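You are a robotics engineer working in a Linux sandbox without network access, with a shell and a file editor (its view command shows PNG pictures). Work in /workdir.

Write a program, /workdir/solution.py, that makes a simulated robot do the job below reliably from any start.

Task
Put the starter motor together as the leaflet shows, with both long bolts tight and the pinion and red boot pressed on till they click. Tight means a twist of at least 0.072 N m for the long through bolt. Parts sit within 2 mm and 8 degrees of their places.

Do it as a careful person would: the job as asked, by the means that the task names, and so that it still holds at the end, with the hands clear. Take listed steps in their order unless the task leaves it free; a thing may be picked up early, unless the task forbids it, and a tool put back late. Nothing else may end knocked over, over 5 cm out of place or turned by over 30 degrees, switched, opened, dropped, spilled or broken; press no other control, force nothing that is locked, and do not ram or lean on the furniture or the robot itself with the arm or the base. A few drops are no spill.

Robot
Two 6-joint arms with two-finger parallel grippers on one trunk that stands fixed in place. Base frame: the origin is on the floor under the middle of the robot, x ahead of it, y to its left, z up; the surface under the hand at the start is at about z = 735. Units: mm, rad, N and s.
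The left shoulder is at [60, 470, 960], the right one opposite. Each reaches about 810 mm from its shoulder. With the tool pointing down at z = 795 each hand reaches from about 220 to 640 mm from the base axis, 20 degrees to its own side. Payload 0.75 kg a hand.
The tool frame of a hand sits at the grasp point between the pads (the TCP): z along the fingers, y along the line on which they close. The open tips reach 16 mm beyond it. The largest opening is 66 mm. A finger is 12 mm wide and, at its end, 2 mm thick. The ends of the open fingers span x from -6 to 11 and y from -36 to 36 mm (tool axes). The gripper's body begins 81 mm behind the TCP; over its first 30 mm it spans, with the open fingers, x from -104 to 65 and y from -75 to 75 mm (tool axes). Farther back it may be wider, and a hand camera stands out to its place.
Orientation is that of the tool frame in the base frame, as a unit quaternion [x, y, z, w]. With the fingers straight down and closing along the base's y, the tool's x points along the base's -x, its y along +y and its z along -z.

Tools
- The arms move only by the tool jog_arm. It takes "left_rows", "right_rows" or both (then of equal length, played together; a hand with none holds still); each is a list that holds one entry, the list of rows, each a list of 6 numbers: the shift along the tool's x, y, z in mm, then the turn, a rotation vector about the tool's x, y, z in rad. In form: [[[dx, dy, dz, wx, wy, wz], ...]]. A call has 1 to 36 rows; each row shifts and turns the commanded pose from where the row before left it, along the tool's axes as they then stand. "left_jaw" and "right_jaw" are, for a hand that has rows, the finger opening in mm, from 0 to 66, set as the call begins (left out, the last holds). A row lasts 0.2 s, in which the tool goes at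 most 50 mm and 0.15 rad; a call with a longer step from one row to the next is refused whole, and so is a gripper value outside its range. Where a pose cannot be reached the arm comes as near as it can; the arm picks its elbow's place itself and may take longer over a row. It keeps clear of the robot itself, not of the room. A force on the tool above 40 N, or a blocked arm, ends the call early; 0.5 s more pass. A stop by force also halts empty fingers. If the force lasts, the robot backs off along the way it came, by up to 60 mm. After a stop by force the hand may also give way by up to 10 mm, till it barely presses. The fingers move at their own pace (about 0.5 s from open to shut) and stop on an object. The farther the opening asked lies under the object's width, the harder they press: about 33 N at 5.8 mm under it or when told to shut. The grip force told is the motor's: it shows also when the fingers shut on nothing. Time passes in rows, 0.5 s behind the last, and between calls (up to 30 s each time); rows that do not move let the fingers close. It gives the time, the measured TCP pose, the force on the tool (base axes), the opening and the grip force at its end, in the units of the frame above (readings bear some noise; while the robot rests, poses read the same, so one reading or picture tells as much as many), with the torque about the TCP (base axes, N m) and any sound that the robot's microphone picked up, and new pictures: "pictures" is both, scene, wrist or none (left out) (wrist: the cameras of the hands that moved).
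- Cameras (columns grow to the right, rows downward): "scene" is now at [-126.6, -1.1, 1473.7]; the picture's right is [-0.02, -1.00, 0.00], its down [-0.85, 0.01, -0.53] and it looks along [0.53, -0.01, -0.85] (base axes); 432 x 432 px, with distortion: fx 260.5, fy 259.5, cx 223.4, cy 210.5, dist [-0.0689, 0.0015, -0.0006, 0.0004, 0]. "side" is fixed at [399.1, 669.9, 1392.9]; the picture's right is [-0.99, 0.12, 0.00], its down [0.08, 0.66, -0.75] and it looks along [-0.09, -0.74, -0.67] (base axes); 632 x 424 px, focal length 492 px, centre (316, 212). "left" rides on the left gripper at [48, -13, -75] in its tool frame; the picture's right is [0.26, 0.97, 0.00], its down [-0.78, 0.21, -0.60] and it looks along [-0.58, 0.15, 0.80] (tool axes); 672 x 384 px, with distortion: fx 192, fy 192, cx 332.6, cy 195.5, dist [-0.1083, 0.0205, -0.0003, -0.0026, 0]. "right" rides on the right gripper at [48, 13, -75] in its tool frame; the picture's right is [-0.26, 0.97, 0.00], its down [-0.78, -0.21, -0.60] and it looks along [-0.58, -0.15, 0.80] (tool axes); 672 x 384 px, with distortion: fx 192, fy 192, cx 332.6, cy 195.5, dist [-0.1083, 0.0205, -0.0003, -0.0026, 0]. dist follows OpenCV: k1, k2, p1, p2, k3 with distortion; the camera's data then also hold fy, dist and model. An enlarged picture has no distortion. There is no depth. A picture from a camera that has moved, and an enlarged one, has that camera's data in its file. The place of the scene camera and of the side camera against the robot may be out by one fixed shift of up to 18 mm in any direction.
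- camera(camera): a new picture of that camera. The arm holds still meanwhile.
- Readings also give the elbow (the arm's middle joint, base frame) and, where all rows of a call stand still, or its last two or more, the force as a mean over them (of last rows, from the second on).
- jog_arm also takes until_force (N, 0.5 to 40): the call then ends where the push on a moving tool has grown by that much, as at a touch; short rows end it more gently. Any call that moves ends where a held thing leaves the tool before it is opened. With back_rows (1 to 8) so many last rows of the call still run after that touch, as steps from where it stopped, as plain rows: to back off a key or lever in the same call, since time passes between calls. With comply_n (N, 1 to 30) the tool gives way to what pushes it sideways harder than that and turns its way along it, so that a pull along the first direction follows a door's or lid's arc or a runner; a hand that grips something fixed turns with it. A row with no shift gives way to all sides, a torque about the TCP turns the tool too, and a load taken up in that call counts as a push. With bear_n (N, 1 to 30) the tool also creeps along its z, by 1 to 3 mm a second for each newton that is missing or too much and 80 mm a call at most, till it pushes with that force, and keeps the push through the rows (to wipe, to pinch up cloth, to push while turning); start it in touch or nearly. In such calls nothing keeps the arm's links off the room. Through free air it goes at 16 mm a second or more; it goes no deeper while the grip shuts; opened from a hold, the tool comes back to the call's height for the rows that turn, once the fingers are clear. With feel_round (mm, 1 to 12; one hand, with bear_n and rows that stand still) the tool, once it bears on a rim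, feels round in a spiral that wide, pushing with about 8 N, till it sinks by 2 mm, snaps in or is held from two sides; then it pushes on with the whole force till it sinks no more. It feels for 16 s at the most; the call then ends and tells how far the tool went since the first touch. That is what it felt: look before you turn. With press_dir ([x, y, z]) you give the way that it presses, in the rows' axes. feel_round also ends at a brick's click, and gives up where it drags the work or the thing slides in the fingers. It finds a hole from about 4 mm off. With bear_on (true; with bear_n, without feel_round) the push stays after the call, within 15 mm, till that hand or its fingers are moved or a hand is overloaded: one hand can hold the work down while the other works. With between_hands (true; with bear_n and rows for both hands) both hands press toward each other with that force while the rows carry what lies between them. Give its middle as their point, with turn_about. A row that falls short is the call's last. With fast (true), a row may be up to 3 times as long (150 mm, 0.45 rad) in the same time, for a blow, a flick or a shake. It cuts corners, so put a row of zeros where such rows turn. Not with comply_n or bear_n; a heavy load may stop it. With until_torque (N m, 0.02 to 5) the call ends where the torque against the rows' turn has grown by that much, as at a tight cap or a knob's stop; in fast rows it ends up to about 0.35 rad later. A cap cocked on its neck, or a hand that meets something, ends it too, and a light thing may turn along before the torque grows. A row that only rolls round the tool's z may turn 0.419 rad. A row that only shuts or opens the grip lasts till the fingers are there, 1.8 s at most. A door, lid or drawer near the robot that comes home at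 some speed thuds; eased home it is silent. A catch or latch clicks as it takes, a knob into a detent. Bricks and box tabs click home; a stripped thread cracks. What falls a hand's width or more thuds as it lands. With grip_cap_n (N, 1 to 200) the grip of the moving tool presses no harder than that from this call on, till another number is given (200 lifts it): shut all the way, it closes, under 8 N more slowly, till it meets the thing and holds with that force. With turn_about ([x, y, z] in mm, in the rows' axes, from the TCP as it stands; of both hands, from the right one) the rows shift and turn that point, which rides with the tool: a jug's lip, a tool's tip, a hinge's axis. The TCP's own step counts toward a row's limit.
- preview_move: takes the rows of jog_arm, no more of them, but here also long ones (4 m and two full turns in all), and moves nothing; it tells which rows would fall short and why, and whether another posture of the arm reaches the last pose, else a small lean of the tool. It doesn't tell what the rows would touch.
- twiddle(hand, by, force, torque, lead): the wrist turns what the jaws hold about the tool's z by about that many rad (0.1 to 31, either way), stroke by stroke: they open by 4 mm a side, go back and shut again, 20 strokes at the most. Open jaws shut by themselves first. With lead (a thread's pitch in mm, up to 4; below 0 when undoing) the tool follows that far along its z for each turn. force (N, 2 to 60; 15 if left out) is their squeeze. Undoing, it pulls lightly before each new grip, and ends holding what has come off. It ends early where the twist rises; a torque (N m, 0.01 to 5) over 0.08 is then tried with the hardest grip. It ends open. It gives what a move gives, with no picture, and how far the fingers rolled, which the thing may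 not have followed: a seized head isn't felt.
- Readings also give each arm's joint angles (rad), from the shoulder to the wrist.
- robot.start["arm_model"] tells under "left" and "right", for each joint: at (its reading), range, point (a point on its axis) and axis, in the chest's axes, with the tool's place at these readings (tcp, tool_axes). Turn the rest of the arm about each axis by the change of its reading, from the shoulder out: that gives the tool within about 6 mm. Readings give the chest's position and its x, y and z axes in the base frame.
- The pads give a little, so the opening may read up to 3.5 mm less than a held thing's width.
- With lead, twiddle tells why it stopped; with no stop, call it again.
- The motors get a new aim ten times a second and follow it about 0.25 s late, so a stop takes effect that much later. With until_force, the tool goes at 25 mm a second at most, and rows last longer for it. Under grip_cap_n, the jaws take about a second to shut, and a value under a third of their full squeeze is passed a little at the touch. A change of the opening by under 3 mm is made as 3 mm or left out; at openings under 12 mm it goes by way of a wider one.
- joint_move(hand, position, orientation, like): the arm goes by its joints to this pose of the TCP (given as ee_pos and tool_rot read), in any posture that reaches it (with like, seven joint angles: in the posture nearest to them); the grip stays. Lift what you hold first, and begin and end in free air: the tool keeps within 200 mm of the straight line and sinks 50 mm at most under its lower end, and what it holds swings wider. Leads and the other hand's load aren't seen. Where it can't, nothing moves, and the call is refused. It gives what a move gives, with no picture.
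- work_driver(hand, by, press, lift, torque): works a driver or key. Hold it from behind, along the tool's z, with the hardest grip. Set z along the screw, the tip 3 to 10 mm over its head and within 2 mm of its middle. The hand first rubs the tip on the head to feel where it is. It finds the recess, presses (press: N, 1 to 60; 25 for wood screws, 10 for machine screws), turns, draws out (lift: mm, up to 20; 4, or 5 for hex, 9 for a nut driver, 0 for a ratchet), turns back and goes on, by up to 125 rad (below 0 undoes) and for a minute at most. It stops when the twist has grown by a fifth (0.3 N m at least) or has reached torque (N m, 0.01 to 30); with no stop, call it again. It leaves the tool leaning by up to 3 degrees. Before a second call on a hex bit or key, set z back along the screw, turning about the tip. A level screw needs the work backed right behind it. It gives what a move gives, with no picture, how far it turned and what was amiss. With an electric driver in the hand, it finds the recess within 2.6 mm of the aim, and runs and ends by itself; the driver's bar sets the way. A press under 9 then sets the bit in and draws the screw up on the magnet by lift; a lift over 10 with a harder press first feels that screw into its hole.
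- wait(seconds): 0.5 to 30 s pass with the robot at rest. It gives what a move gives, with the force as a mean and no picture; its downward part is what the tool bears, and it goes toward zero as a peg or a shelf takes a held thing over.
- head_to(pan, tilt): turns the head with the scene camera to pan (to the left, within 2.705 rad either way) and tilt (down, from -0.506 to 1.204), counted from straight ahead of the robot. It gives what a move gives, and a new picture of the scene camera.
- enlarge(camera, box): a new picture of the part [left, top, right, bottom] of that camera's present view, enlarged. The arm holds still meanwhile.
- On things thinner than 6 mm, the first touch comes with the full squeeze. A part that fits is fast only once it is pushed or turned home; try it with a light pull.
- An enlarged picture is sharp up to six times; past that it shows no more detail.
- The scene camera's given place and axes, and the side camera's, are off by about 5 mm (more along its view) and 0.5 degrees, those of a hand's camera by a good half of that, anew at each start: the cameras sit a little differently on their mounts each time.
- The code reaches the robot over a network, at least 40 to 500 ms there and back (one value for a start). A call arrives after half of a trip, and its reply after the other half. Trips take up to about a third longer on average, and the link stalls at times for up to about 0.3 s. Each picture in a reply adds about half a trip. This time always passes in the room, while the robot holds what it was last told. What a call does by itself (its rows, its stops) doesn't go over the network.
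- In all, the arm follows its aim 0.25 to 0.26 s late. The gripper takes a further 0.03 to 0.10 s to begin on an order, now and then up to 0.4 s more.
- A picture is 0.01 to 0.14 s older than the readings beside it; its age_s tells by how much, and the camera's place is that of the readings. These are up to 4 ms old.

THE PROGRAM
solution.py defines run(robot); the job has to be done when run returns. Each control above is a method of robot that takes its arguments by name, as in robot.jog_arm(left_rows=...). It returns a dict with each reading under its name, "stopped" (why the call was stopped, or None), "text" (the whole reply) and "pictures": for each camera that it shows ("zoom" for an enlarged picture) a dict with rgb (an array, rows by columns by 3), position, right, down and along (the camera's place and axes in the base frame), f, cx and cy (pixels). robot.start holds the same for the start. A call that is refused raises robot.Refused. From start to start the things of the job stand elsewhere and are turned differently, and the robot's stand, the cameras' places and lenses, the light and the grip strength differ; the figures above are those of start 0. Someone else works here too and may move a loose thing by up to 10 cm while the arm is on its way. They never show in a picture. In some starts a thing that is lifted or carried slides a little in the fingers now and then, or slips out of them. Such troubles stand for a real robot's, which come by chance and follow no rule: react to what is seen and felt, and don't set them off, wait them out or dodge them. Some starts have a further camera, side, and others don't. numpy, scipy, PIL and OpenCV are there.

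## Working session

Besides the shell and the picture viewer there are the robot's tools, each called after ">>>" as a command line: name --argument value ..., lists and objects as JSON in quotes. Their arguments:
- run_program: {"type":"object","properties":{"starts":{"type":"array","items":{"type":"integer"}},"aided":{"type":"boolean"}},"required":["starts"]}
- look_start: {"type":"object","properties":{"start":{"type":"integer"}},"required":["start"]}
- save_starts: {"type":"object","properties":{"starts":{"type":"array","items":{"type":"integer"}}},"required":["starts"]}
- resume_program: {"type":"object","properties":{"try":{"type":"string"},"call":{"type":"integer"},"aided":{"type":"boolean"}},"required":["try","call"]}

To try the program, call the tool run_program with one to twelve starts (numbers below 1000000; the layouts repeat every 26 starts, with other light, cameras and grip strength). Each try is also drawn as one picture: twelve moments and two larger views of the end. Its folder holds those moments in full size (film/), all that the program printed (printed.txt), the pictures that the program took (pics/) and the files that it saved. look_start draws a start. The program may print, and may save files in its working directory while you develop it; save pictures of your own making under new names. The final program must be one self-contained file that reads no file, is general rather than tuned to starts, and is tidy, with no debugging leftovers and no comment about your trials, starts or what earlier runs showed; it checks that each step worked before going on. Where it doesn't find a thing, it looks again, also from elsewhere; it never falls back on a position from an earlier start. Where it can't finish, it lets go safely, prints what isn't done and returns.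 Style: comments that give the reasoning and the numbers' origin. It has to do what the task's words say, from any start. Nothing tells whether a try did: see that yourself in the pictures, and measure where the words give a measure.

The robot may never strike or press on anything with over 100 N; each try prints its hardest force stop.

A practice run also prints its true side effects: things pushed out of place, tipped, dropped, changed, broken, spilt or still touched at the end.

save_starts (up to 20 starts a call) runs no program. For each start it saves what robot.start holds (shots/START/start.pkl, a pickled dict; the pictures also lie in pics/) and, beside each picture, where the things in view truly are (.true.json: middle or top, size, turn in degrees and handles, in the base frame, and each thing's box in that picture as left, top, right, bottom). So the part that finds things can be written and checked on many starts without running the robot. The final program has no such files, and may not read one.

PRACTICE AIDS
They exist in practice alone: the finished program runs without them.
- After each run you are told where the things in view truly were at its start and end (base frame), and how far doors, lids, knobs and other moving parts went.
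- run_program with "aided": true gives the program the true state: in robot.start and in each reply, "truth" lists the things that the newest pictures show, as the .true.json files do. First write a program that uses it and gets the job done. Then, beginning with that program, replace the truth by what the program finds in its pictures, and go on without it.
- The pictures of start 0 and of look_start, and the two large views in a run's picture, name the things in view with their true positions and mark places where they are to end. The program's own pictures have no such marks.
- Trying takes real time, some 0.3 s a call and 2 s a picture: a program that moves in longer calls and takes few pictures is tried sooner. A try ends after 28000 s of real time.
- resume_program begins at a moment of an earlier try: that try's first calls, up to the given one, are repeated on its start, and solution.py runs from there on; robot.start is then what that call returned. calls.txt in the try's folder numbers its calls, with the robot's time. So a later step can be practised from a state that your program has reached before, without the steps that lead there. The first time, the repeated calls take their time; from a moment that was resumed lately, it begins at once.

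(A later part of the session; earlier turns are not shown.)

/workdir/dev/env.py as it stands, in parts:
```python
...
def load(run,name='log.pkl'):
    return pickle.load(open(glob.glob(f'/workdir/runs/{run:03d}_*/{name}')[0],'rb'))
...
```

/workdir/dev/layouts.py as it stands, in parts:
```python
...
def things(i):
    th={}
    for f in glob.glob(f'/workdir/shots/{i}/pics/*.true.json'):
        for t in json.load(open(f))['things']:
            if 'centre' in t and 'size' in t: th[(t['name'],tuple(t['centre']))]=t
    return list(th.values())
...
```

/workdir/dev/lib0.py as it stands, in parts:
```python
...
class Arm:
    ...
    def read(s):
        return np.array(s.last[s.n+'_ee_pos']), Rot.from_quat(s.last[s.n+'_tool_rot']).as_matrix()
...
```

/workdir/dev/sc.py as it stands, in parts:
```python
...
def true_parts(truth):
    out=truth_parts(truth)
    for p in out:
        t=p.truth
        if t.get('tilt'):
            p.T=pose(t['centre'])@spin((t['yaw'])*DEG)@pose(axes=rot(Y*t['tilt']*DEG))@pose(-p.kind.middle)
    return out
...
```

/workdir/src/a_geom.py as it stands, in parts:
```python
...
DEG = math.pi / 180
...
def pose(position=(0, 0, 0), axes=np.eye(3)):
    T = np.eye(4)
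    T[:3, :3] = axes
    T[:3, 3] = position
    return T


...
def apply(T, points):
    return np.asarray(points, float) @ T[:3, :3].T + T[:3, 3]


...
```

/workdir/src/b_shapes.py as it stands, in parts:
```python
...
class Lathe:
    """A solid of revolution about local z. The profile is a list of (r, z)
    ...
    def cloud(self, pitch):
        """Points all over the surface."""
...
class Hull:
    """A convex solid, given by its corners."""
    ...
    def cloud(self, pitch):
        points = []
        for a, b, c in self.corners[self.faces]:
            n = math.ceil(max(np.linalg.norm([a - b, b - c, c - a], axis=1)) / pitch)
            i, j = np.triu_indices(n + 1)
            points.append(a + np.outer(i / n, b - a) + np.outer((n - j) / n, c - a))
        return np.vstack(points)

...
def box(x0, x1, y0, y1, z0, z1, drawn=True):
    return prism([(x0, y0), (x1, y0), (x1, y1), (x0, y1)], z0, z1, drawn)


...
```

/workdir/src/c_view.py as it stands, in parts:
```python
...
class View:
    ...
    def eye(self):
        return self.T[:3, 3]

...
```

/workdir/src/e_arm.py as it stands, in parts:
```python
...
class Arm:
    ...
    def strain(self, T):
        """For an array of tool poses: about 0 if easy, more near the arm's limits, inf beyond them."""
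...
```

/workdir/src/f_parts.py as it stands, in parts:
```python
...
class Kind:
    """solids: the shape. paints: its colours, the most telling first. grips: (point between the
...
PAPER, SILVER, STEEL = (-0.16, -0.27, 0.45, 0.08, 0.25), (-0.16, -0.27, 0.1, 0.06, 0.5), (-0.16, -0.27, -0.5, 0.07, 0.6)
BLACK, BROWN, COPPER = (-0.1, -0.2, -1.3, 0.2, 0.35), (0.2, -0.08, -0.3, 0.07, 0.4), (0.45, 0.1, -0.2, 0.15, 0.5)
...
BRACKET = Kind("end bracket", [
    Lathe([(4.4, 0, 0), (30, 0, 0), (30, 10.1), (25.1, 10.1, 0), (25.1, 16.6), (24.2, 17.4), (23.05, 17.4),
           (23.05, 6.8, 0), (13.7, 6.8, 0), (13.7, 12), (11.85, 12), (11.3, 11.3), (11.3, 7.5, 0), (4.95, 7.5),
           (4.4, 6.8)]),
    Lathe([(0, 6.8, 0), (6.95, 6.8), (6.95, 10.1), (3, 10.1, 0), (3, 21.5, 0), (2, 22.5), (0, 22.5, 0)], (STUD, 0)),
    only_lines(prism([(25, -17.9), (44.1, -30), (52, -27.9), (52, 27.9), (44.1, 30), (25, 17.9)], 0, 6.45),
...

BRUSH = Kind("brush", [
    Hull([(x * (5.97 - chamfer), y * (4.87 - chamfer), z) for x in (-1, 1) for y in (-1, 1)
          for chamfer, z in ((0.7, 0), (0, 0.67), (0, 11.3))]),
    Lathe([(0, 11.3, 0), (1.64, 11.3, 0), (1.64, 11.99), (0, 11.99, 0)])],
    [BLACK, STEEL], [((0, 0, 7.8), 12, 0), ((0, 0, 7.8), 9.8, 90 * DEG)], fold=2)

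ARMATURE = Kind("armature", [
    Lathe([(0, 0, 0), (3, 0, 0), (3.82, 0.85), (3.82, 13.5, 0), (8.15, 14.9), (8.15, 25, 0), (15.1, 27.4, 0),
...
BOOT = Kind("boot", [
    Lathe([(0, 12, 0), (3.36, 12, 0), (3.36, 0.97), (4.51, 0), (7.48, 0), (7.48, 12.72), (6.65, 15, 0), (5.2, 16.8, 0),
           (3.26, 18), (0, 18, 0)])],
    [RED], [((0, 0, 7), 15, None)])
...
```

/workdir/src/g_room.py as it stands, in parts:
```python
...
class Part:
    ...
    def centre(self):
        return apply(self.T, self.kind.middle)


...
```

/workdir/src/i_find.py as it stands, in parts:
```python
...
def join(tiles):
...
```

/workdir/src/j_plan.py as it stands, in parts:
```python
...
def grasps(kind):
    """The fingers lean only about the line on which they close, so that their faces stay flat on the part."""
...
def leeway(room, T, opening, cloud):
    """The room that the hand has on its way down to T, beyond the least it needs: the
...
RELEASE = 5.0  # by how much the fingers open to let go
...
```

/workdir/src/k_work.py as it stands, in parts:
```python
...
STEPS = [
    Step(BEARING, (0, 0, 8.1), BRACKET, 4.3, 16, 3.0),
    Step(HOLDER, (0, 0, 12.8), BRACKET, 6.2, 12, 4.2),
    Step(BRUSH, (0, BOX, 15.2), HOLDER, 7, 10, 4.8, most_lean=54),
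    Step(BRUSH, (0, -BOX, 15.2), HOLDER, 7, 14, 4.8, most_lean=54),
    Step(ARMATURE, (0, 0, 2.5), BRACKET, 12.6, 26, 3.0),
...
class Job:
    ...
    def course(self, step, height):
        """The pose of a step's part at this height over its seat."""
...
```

View /tmp/a.png

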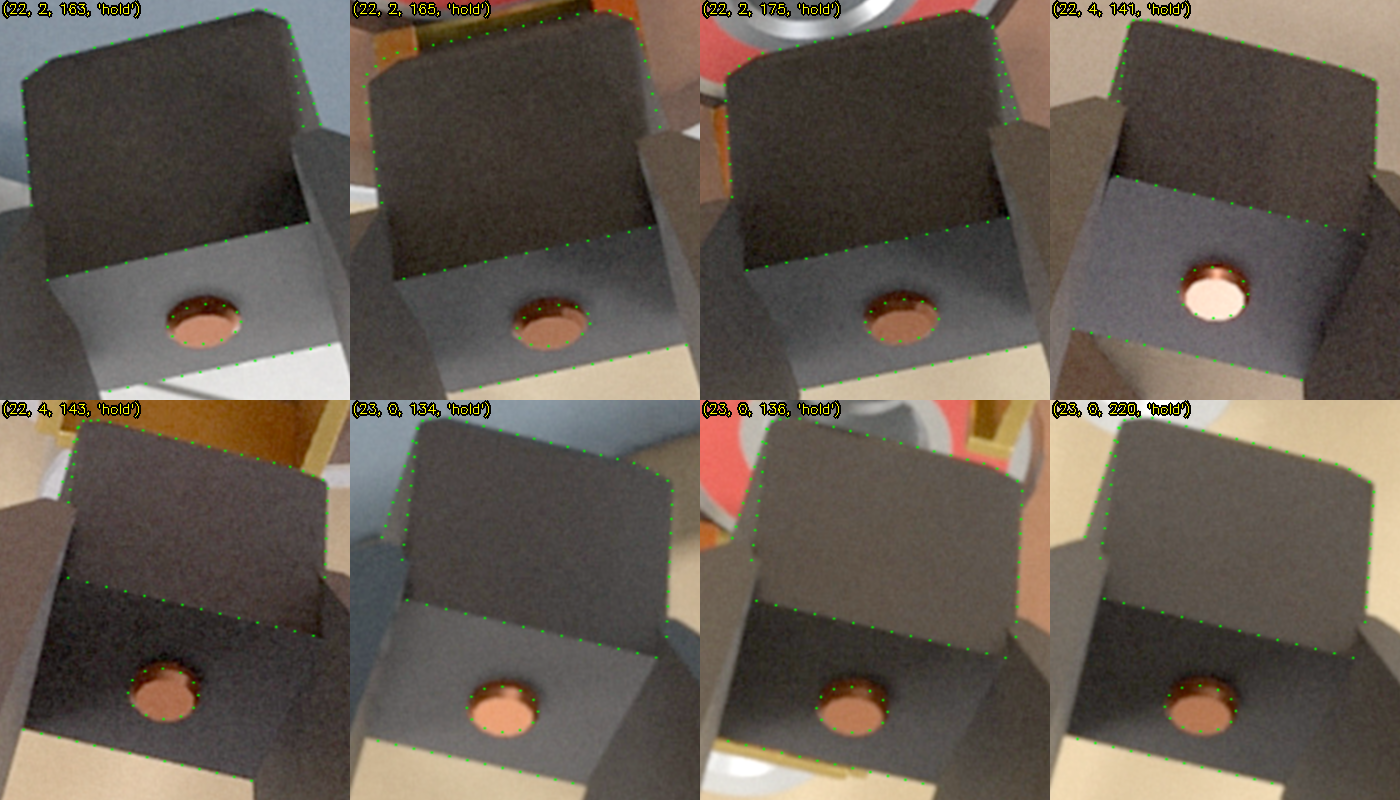

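```bash
cd /workdir && python3 - <<'E'
p='/workdir/src/f_parts.py'; s=open(p).read()
a=s.index('BRUSH = Kind'); b=s.index('ARMATURE = Kind')
s=s[:a]+'''BRUSH = Kind("brush", [
    Hull([(x * (5.97 - chamfer), y * (4.88 - chamfer), z) for x in (-1, 1) for y in (-1, 1)
          for chamfer, z in ((1.15, 0), (0, 1.85), (0, 12.2))]),
    Lathe([(0, 12.2, 0), (1.59, 12.2, 0), (1.59, 12.84), (0, 12.84, 0)])],
    [BLACK, STEEL], [((0, 0, 8), 12, 0), ((0, 0, 8), 9.8, 90 * DEG)], fold=2)

'''+s[b:]
open(p,'w').write(s)
E
cat > dev/pb.py <<'E'
exec(open('/workdir/dev/sc.py').read())
from layouts import things
class Rb: pass
def setup(s,upto):
    r=Rb(); r.start=pickle.load(open(f'/workdir/shots/{s}/start.pkl','rb')); job=Job(r); room=job.room
    P=true_parts(things(s)); room.parts=P; job.bracket=[p for p in P if p.kind is BRACKET][0]; job.bracket.in_motor=np.eye(4); room.board=job.bracket.T@pose([-27,0,0])
    room.clutter=apply(room.board,box(-122,-88,-165,-48,0,33).cloud(5))
    for st in STEPS[:upto]:
        c=[p for p in P if p.kind is st.kind and p.in_motor is None]
        if c: p=max(c,key=lambda p:p.centre[1]); p.in_motor=pose(st.seat); p.T=job.bracket.T@p.in_motor
    return job
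if __name__=='__main__':
  for s in map(int,sys.argv[1:]):
    job=setup(s,12); room=job.room; st=STEPS[12]; p=[p for p in room.parts if p.kind is BOOT][0]; cloud=room.cloud([p])
    G=grasps(BOOT); T0=job.course(st,4); print('layout',s,'bracket',job.bracket.T[:2,3],'boot',p.centre,p.T[:3,2])
    pl={};pk={}
    for g in G:
        sg=int(np.sign(g.T[2,0]+1e-9)*g.lean)
        for a in job.arms:
            for tag,T,out,op in (('place',T0@g.T,pl,g.width+RELEASE),('pick',p.T@g.T,pk,g.opening)):
                c=a.strain(T)
                if np.isfinite(c) and (tag=='pick' or g.lean<=57): out.setdefault((a.side[0],sg),[]).append(leeway(room,T,op,cloud))
    for tag,o in (('place',pl),('pick',pk)): print(' ',tag,' '.join('%s%d:%d/%d(%.1f)'%(*k,sum(np.array(v)>=0),len(v),max(v)) for k,v in sorted(o.items()) if abs(k[1])>=30))
E
python3 dev/pb.py 3 7
```

```text
layout 3 bracket [363. -87.] boot [ 287. -121.  752.] [1. 0. 0.]
  place l-57:0/4(-12.4) l-54:0/6(-12.4) l-51:0/6(-12.4) l-48:0/8(-1.1) l-45:1/8(0.2) l-42:1/8(0.5) l-36:3/10(5.5) l-30:3/10(5.5) l30:0/8(-11.5) l36:0/8(-11.3) l42:0/8(-8.1) l45:0/8(-6.7) l48:0/6(-12.4) l51:0/6(-12.4) l54:0/6(-12.3) l57:0/4(-15.3) r-57:0/9(-0.1) r-54:0/10(-0.2) r-51:0/10(-0.4) r-48:0/10(-0.5) r-45:1/12(0.2) r-42:1/12(0.5) r-36:4/16(5.5) r-30:4/16(5.5) r30:0/20(-1.7) r36:0/16(-1.1) r42:0/12(-0.6) r45:0/12(-2.6) r48:0/10(-12.4) r51:0/10(-12.4) r54:0/10(-12.3) r57:0/9(-13.7)
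  pick l-135:0/2(-37.1) l-129:0/2(-28.1) l-114:0/2(-18.6) l-102:0/2(-6.3) l-90:0/3(-10.9) l-78:0/2(-24.6) l-66:0/3(-18.8) l-57:0/2(-24.2) l-54:0/2(-23.9) l-51:0/2(-28.2) l66:0/1(-22.5) l78:0/1(-22.3) l90:0/2(-4.7) l102:0/2(-4.7) l114:0/2(-32.0) l129:0/2(-47.7) l135:0/2(-53.1) r-135:0/5(-30.0) r-129:0/5(-28.1) r-114:0/4(-17.5) r-102:1/4(0.8) r-90:1/6(0.8) r-78:0/6(-0.2) r-66:0/7(-4.1) r-57:0/8(-9.3) r-54:0/8(-9.7) r-51:0/8(-5.8) r-48:0/8(-10.5) r-45:0/8(-15.9) r-42:0/8(-18.6) r-36:0/7(-22.2) r-30:0/5(-42.4) r30:0/2(-40.3) r36:0/4(-21.5) r42:0/5(-21.5) r45:0/5(-21.5) r48:0/5(-21.5) r51:0/6(-9.0) r54:0/6(-8.4) r57:0/6(-5.9) r66:0/5(-5.2) r78:0/4(-8.1) r90:1/6(0.8) r102:1/4(3.4) r114:0/4(-23.4) r129:0/5(-42.5) r135:0/5(-45.5)
layout 7 bracket [362. -30.] boot [493. -38. 742.] [-0.07 -1.    0.  ]
  place l-57:0/6(-12.4) l-54:0/7(-12.4) l-51:0/8(-12.4) l-48:0/8(-12.4) l-45:0/10(-9.2) l-42:0/10(-6.0) l-36:5/10(5.5) l-30:5/14(5.5) l30:0/12(-8.0) l36:0/10(-11.3) l42:0/10(-8.1) l45:0/9(-12.4) l48:0/8(-12.4) l51:0/7(-12.4) l54:0/6(-12.5) l57:0/6(-13.7) r-57:0/7(-4.0) r-54:0/8(-2.7) r-51:0/9(-1.2) r-48:1/10(0.4) r-45:1/10(0.6) r-42:1/11(0.5) r-36:5/14(5.5) r-30:5/16(5.5) r30:0/16(-1.7) r36:0/14(-1.1) r42:0/10(-11.4) r45:0/10(-11.1) r48:0/10(-12.4) r51:0/9(-12.4) r54:0/8(-12.4) r57:0/7(-13.7)
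  pick l-135:0/2(-1.5) l-129:0/2(-2.0) l-114:0/2(-1.7) l-102:0/2(-19.9) l-90:0/2(-34.9) l90:0/1(-21.3) l102:0/2(-2.2) l114:0/2(-1.7) l129:0/2(-4.2) l135:0/2(-9.5) r-102:0/1(-50.3) r-90:0/2(-2.5) r-78:0/3(-2.1) r-66:0/3(-1.1) r-57:0/3(-1.6) r-54:0/4(-2.1) r-51:0/4(-2.8) r-48:0/4(-8.1) r-45:0/4(-9.5) r-42:0/4(-17.2) r-36:0/4(-32.2) r-30:0/4(-52.4) r30:0/4(-20.3) r36:0/4(-6.7) r42:0/3(-2.3) r45:0/4(-2.1) r48:0/4(-2.1) r51:0/4(-1.9) r54:0/3(-1.7) r57:0/3(-1.6) r66:0/3(-1.1) r78:0/4(-2.1) r90:0/4(-2.5) r102:0/4(-16.3)
```

```bash
cd /workdir && ls && wc -l src/*
```

```text
bak
dev
pics
runs
shots
solution.py
src
start0
   83 src/a_geom.py
  183 src/b_shapes.py
  207 src/c_view.py
   39 src/d_hand.py
  269 src/e_arm.py
  145 src/f_parts.py
  133 src/g_room.py
   80 src/h_calibrate.py
  181 src/i_find.py
  138 src/j_plan.py
  405 src/k_work.py
 1863 total
```

```bash
cd /workdir && cat src/k_work.py
```

```text
# ---------------------------------------------------------------------------
# The leaflet's steps
# ---------------------------------------------------------------------------

class Step(NamedTuple):
    kind: Kind
    seat: tuple  # where its foot belongs, in the bracket's frame
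    guide: Kind  # the part that it has to get into or over
    mouth: float  # how high over the seat it gets to the first tight place
    clear: float  # how high over the seat it is clear of all the rest
    inside: float  # below this height it is past the last tight place, and may be let go
    squeeze: float = 200  # N; 200 is all that the gripper has
    most_lean: float = 48


STEPS = [
    Step(BEARING, (0, 0, 8.1), BRACKET, 4.3, 16, 3.0),
    Step(HOLDER, (0, 0, 12.8), BRACKET, 6.2, 12, 4.2),
    Step(BRUSH, (0, BOX, 15.2), HOLDER, 7, 10, 4.8, most_lean=54),
    Step(BRUSH, (0, -BOX, 15.2), HOLDER, 7, 14, 4.8, most_lean=54),
    Step(ARMATURE, (0, 0, 2.5), BRACKET, 12.6, 26, 3.0),
    Step(RING, (0, 0, 10.1), BRACKET, 7.3, 94, 4.8, 3),
    Step(HOUSING, (0, 0, 13), ARMATURE, 35, 91, 2.5),
    Step(SHIM, (0, 0, 66.7), ARMATURE, 35.6, 38, 6.0, 10),
    Step(COVER, (0, 0, 64.3), ARMATURE, 38, 40, 2.5),
    Step(BOLT, (0, EAR, 4.5), COVER, 69.7, 72, 8.0),
    Step(BOLT, (0, -EAR, 4.5), COVER, 69.7, 75, 8.0),
    Step(PINION, (0, 0, 90), ARMATURE, 12.3, 14, 9.0),
    Step(BOOT, (STUD, 0, 10.1), BRACKET, 12.4, 14, 9.0, most_lean=57)]
# The large and the plain are looked for first, so that the small are not mistaken for bits of them.
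SEARCH_ORDER = [BRACKET, COVER, HOUSING, ARMATURE, BOOT, RING, HOLDER, BEARING, SHIM, BOLT, PINION, BRUSH]
# A soft arm that presses down also slides away from its shoulder. So a part comes down a little short
# of its hole and slides in. For each try: by how much short, and how far to the side (mm).
TRIES = [(1.1, 0), (1.1, 0), (0.3, 0), (1.9, 0), (1.1, 0.6), (1.1, -0.6), (0, 0), (1.1, 0), (2.5, 0), (0.7, 0)]
AWKWARD = 24  # a plan that costs more than this is weighed against a detour
SEEN = 0.38  # a part is there if this share of its edges is; true fits give 0.45 to 0.7


class Hold:
    """A part in a hand."""

    def __init__(self, arm, part, grasp):
        self.arm, self.part, self.grasp, self.source = arm, part, grasp, part.T
        self.in_tool = inv(arm.tool) @ part.T
        # The fingers have drawn it to their middle.
        self.in_tool[1, 3] -= apply(self.in_tool, grasp.point)[1]

    @property
    def T(self):
        return self.arm.tool @ self.in_tool

    @property
    def hull(self):
        kind = self.part.kind
        ends = [(kind.radius * math.cos(a), kind.radius * math.sin(a), z)
                for a in np.arange(12) * 30 * DEG for z in (0, kind.height)]
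        return Hull(apply(self.in_tool, ends), False)

    def tool_for(self, T):
        return T @ inv(self.in_tool)


class Job:
    def __init__(self, robot):
        self.robot, self.room = robot, Room()
        self.arms = [Arm(robot, side) for side in ("left", "right")]
        self.bracket = Part(BRACKET)
        self.room.parts = [self.bracket] + [Part(step.kind) for step in STEPS]
        self.misses = []  # (kind, place) where a close look did not find it
        self.scene = self.hold = None

    # -- finding

    def get_ready(self):
        for arm in self.arms:
            self.room.park(arm)
        self.scene = View(self.robot.head_to(pan=0.0, tilt=0.9)["pictures"]["scene"])
        survey = Survey(overview(self.robot, "scene", self.scene))
        board = survey.board()
        if board.share < SEEN:
            raise Trouble("the parts board is not in sight")
        # The board lies level on the bench and its size is known: that corrects the camera's given place.
        self.room.board = pose([*board.T[:2, 3], BOARD_Z]) @ spin(heading(board.T))
        for view in (self.scene, survey.view):
            view.T = self.room.board @ inv(board.T) @ view.T
        leaflet = survey.leaflet()
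        if leaflet is not None:
            self.room.walls.append(Hull(apply(leaflet, LEAFLET.corners), False))
        self.take_stock(survey)
        if self.bracket.T is None:
            raise Trouble("the end bracket is not in sight")
        self.bracket.T = pose([*self.bracket.T[:2, 3], BOARD_Z]) @ spin(heading(self.bracket.T))
        self.bracket.in_motor = np.eye(4)
        for arm in self.arms:
            self.use(arm)
            calibrate(arm, self.room, self.bracket)

    def use(self, arm):
        for other in self.arms:
            if other is not arm:
                self.room.park(other)

    def missed(self, kind, place):
        return sum(k is kind and np.linalg.norm(p - place) < 12 for k, p in self.misses)

    def take_stock(self, survey, only=None):
        """Place the loose parts by a survey, or only this one."""
        room = self.room
        wanted = [only] if only else [p for p in room.parts if p.in_motor is None]
        for part in room.parts:
            if part.T is not None and part not in wanted:
                survey.take(part.body, 2)
        for part in sorted(wanted, key=lambda p: SEARCH_ORDER.index(p.kind)):
            part.T = next((T for score, share, T in survey.candidates(part.kind, room)
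                           if score > 0.03 and self.missed(part.kind, apply(T, part.kind.middle)) < 2), None)
            if part.T is not None:
                survey.take(part.body, 2)
        if not only:
            for body in [p.body for p in room.parts if p.T is not None] + [(FIXTURES, room.board), (room.walls, np.eye(4))]:
                survey.take(body, 6)
            room.clutter = survey.clutter()

    def search(self, part):
        """Look over the bench from the head; failing that, from the hands, which see behind things."""
        for arm in self.arms:
            self.room.park(arm)
        self.take_stock(Survey(overview(self.robot, "scene", self.scene)))
        for x, y in itertools.product((70, -40), (150, -150, 300, 0, -300)):
            if part.T is not None:
                return
            arm, spot = self.viewpoint(apply(self.room.board, (x, y, 0)), 150, 0)
            self.room.travel(arm, spot, jaw=66)
            view = arm.view_of(self.robot.camera(camera=arm.side)["pictures"][arm.side])
            survey = Survey(overview(self.robot, arm.side, view))
            survey.take(view.hand, 3)
            self.take_stock(survey, part)

    def viewpoint(self, point, distance, yaw, arms=None):
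        """The arm and pose that look at a point most easily; the other arm makes way."""
        yaws, tilts = [yaw + d for d in (0, -25, 25, -50, 50)], [12, 6, 18, 24, 30, 36, 42, 48]
        for farther in (0, 30, 60):
            spots = [(*spot, arm) for arm in arms or self.arms
                     for spot in itertools.islice(self.room.viewpoints(arm, point, distance + farther, yaws, tilts), 1)]
            if spots:
                _, T, arm = min(spots, key=lambda spot: spot[0])
                self.use(arm)
                return arm, T
        raise Trouble("a place is out of both hands' sight")

    def surroundings(self, view, part):
        return [view.hand] + self.room.bodies([part], part.centre)

    def frame(self, part, T, margin):
        """Points to frame what shows of a part at T."""
        points = apply(T, part.kind.outline)
        if part.kind is BOLT and self.room.on_rest(BOLT, T):
            points = apply(T, [Z * 55, Z * BOLT.height])
        return (points[:, None] + margin * CUBE_DIRECTIONS).reshape(-1, 3)

    def locate(self, part):
        """Find out from close by how a loose part lies."""
        for _ in range(6):
            if part.T is None:
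                self.search(part)
            if part.T is None:
                break
            top = np.r_[part.centre[:2], apply(part.T, part.kind.outline)[:, 2].max()]
            arm, spot = self.viewpoint(top, 45, 50 * self.missed(part.kind, part.centre))
            self.room.travel(arm, spot, jaw=66)
            view = arm.look(self.frame(part, part.T, 16))
            fit = recognise(part.kind, part.T, view, self.room, self.surroundings(view, part), 15)
            note("locate", part.kind, view, fit)
            if fit.share > SEEN:
                part.T = fit.T
                return
            self.misses.append((part.kind, part.centre))
            part.T = None
        raise Trouble(f"the {part.kind.name} is not to be found")

    # -- picking up

    def pick(self, part, plan, squeeze):
        arm, grasp, kind = plan.arm, plan.grasp, part.kind
        self.use(arm)
        T = part.T @ grasp.T
        tips = apply(T, (TIP_MIDDLE, 0, TIP))
        above = min(apply(part.T, kind.outline)[:, 2].max() - tips[2], 25) + 9
        self.room.travel(arm, pose(approach(T) * above) @ T, margin=10, jaw=grasp.opening)
        # A last look, from almost where the hand will grip, takes out the arm's own errors.
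        view = arm.look(self.frame(part, part.T, 6))
        others = self.surroundings(view, part)
        fit = match(kind.solids, [part.T], view, 5, [3, 3, 3, 0.01, 0.01, 0.05], others, start=5.5)
        note("pregrasp", kind, view, fit)
        if fit.share < SEEN:
            raise Trouble(f"the {kind.name} is not where it was")
        part.T = fit.T if kind.fold else nearest_alike(kind, fit.T, part.T)
        T, point = part.T @ grasp.T, apply(inv(grasp.T), grasp.point)
        arm.go(pose(approach(T) * above / 2) @ T)
        arm.go(T)
        arm.settle(T, point, across=0.9, along=0.6, tries=6)
        note("grasp", kind, miss=apply(arm.tool, point) - apply(T, point))
        arm.set_jaw(0, rows=1, grip_cap_n=squeeze)
        arm.set_jaw(0, rows=3)
        note("shut", kind, width=arm.width)
        if not grasp.width - 5 < arm.width < grasp.width + 2:
            raise Trouble(f"the fingers shut to {arm.width:.1f} mm on the {kind.name}")
        self.hold = Hold(arm, part, grasp)
        lift = 56 if kind is BOLT and self.room.on_rest(kind, part.T) else 18
        part.T = None
        arm.go(up(lift) @ arm.tool)
        self.check_hold()

    def check_hold(self):
        """See how the part sits in the fingers; it may have slid since the last look."""
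        hold = self.hold
        arm, kind = hold.arm, hold.part.kind
        if arm.width < hold.grasp.width - 5:
            raise Trouble(f"the {kind.name} has left the fingers")
        view = arm.look(self.frame(hold.part, hold.T, 4))
        others = [view.hand] + self.room.bodies([hold.part], hold.T[:3, 3])
        # Between flat fingers it can shift along them and swing about the closing line, but little else.
        axes = np.kron(np.eye(2), arm.tool[:3, :3])
        grip = apply(hold.T, hold.grasp.point)
        solids = [Placed(solid, pose(-hold.grasp.point)) for solid in kind.solids]
        T = pose(grip, hold.T[:3, :3])
        spread = axes @ np.diag(np.square([2, 0.5, 2, 0.02, 0.05, 0.03])) @ axes.T
        fit = match(solids, [T], view, 2.5, spread, others, start=5.5)
        if fit.share < SEEN + 0.07:
            swings = [pose(grip, rot(axes[:3, 1] * a * DEG) @ T[:3, :3]) for a in range(-36, 37, 6)]
            fit = max(fit, match(solids, swings, view, 8, 4 * spread, others, 3), key=lambda f: f.evidence)
        fit = fit._replace(T=fit.T @ pose(-hold.grasp.point))
        note("hold", kind, view, fit, change=gap(hold.in_tool, inv(view.tool) @ fit.T))
        if fit.share < SEEN - 0.08:
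            raise Trouble(f"the {kind.name} is not seen in the fingers")
        hold.in_tool = inv(view.tool) @ fit.T

    # -- the motor

    @property
    def fitted(self):
        return [p for p in self.room.parts if p.in_motor is not None]

    def guide(self, step):
        return next(p for p in self.fitted if p.kind is step.guide)

    def sight_motor(self, arm, point, guide=None):
        """Take the motor's place afresh from a picture of what lies round this point of it."""
        view = arm.look(np.vstack([ball(point, 24), ball(self.bracket.centre, 30)]))
        hidden = [view.hand] + ([(self.hold.part.kind.solids, self.hold.T)] if self.hold else [])
        hidden += self.room.bodies(self.fitted, point)
        solids = [Placed(solid, p.in_motor) for p in self.fitted for solid in p.kind.solids]
        level = pose(self.bracket.T[:3, 3]) @ spin(heading(self.bracket.T))
        fit = match(solids, [level], view, 3, [2, 2, 2, 0.004, 0.004, 0.02], hidden, start=4)
        note("motor", BRACKET, view, fit, solids=solids, change=gap(self.bracket.T, fit.T))
        if fit.share < 0.3:
            raise Trouble("the motor is not where it was")
        for part in self.fitted:
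            part.T = fit.T @ part.in_motor
        if guide is not None and guide is not self.bracket:
            self.refit(guide, view, hidden)
        return view

    def refit(self, part, view, hidden):
        """A fitted part has some play: the armature leans in its bearing, the others shift and turn."""
        spread = [0.2, 0.2, 0.2, 0.012, 0.012, 0.01] if part.kind is ARMATURE else [0.4, 0.4, 0.1, 0.003, 0.003, 0.02]
        fit = fit_edges(part.kind.solids, part.T, [view], spread, hidden + [p.body for p in self.fitted if p is not part], 5.5)
        note("refit", part.kind, view, fit, change=gap(part.T, fit.T))
        if fit.share > SEEN and fit.length > 100:
            part.T, part.in_motor = fit.T, inv(self.bracket.T) @ fit.T

    def course(self, step, height):
        """The pose of a step's part at this height over its seat."""
        guide, seat = self.guide(step), np.array(step.seat, float)
        # The guide's mouth may lie off its ideal place; the armature gives way as the part goes down.
        mouth = (*seat[:2], ARMATURE.height if step.guide is ARMATURE else 0)
        off = apply(guide.in_motor, mouth) - mouth
        share = min(max(height, 0) / step.mouth, 1) if step.guide is ARMATURE else 1
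        turn = heading(guide.in_motor) if step.guide is HOLDER else 0
        return self.bracket.T @ pose(seat + off * [share, share, 0] + Z * height) @ spin(turn)

    def aim(self, T):
        """The tool pose that puts the held part at T, or at what counts as T, with the least turn."""
        return self.hold.tool_for(nearest_alike(self.hold.part.kind, T, self.hold.T))

    def height(self, step):
        return apply(inv(self.bracket.T), self.hold.T[:3, 3])[2] - step.seat[2]

    def lower(self, step, first):
        """Go down by way of the pose `first`, in short moves that keep the push under 8 N,
        until the part goes no farther. Returns the height reached."""
        arm = self.hold.arm
        way = arm.line(self.aim(first))
        while True:
            height = self.height(step)
            arm.follow(way + arm.line(self.aim(self.course(step, max(height - 6.5, -3.5))), *way[-1:]), free=False)
            way = []
            note("lower", step.kind, h=self.height(step), off=gap(self.course(step, self.height(step)), self.hold.T)[:2], F=arm.force)
            if self.height(step) > height - 0.8 or self.height(step) < 0.8:
                return self.height(step)

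    def insert(self, step, plan):
        hold, arm = self.hold, self.hold.arm
        turn = spin(heading(inv(self.course(step, 0)) @ plan.target))
        self.room.travel(arm, hold.tool_for(self.course(step, step.clear + 9) @ turn), [hold.hull], margin=8)
        self.check_hold()
        self.sight_motor(arm, self.course(step, step.mouth)[:3, 3], self.guide(step))
        arm.go(self.aim(self.course(step, step.clear + 3)))
        outward, level = unit((hold.T[:3, 3] - arm.shoulder) * [1, 1, 0]), step.mouth
        for short, aside in TRIES:
            shift = pose(aside * np.cross(Z, outward) - short * outward)
            arm.go(self.aim(shift @ self.course(step, level + 4.5)))
            self.check_hold()
            self.sight_motor(arm, self.course(step, level)[:3, 3], self.guide(step))
            arm.settle(self.aim(shift @ self.course(step, level + 3)), hold.in_tool[:3, 3], across=0.6, along=1.5)
            note("settled", step.kind, off=gap(shift @ self.course(step, level + 3), hold.T)[:3])
            level = self.lower(step, shift @ self.course(step, level))
            if level < step.inside:
                return
        raise Trouble(f"the {step.kind.name} does not go in")

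    def let_go(self):
        """Take the push off, open a little and leave upward."""
        hold, arm = self.hold, self.hold.arm
        arm.follow([arm.q], free=False)
        hold.part.T, self.hold = hold.T, None
        arm.set_jaw(min(hold.grasp.width + RELEASE, 66), grip_cap_n=200)
        tips = apply(arm.tool, (TIP_MIDDLE, 0, TIP))
        above = min(apply(hold.part.T, hold.part.kind.outline)[:, 2].max() - tips[2], 25) + 6
        arm.go(pose(approach(arm.tool) * above) @ arm.tool)
        arm.go(up(15) @ arm.tool, jaw=66)

    def inspect(self, step, part, arm):
        """How far the part lies from its seat: sideways, in height, and in tilt."""
        self.sight_motor(arm, part.centre)
        view = arm.look(self.frame(part, part.T, 6))
        others = self.surroundings(view, part)
        seated = self.course(step, 0)
        if part.kind is PINION:
            seated = seated @ spin(heading(inv(seated) @ part.T))
        left = nearest_alike(part.kind, part.T, seated)
        fit = match(part.kind.solids, [seated, left], view, 2, [1.5, 1.5, 2, 0.03, 0.03, 0.05], others, start=5.5)
        note("inspect", part.kind, view, fit, off=gap(pose(step.seat), inv(self.bracket.T) @ fit.T))
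        part.T = fit.T
        return fit

    def fetch(self, step, part):
        """Take the part in a grasp that will do for its seat; if need be, it is first laid down another way."""
        for _ in range(5):
            self.locate(part)
            targets = look_alikes(step.kind, self.course(step, min(step.inside - 0.7, 4)))
            wish = targets, step.clear + 9, step.most_lean
            plan = plan_move(self.room, self.arms, part, part.T, *wish)
            detour = (not plan or plan.cost > AWKWARD) and plan_detour(self.room, self.arms, part, *wish)
            if plan and not (detour and detour.cost + AWKWARD / 2 < plan.cost):
                note("plan", step.kind, cost=plan.cost, arm=plan.arm.side, lean=plan.grasp.lean)
                self.pick(part, plan, step.squeeze)
                return plan
            if not detour:
                break
            note("detour", step.kind, cost=detour.cost, arm=detour.arm.side, lean=detour.grasp.lean)
            self.pick(part, detour, step.squeeze)
            self.put_down(detour.target)
        raise Trouble(f"there is no way to take hold of the {step.kind.name}")

    def assemble(self, step):
        part = min((p for p in self.room.parts if p.kind is step.kind and p.in_motor is None),
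                   key=lambda p: np.inf if p.T is None else -p.centre[1])
        plan = self.fetch(step, part)
        self.insert(step, plan)
        self.let_go()
        self.inspect(step, part, plan.arm)
        part.in_motor = inv(self.bracket.T) @ part.T

    def put_down(self, T):
        hold = self.hold
        self.room.travel(hold.arm, hold.tool_for(up(14) @ T), [hold.hull], margin=8)
        self.check_hold()
        for height in (6, 1, -4):
            hold.arm.go(hold.tool_for(up(height) @ T), free=height > 3)
        self.let_go()

    def recover(self):
        """After a mishap: put back what is still held, and take the hands up out of the parts."""
        for arm in self.arms:
            if arm.tool[2, 3] < BOARD_Z + 130:
                arm.find_aim()
                arm.go(arm.within_reach(up(40) @ arm.tool))
        if self.hold:
            try:
                self.check_hold()
                self.put_down(self.hold.source)
            except Trouble:
                self.hold = None

    def carry_out(self, step):
        for attempt in range(5):
            try:
                return self.assemble(step)
            except Trouble as trouble:
                print(f"Trying again: {trouble}.")
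                note("trouble", step.kind, why=str(trouble))
                self.recover()
        raise Trouble(f"the {step.kind.name} could not be fitted")
```

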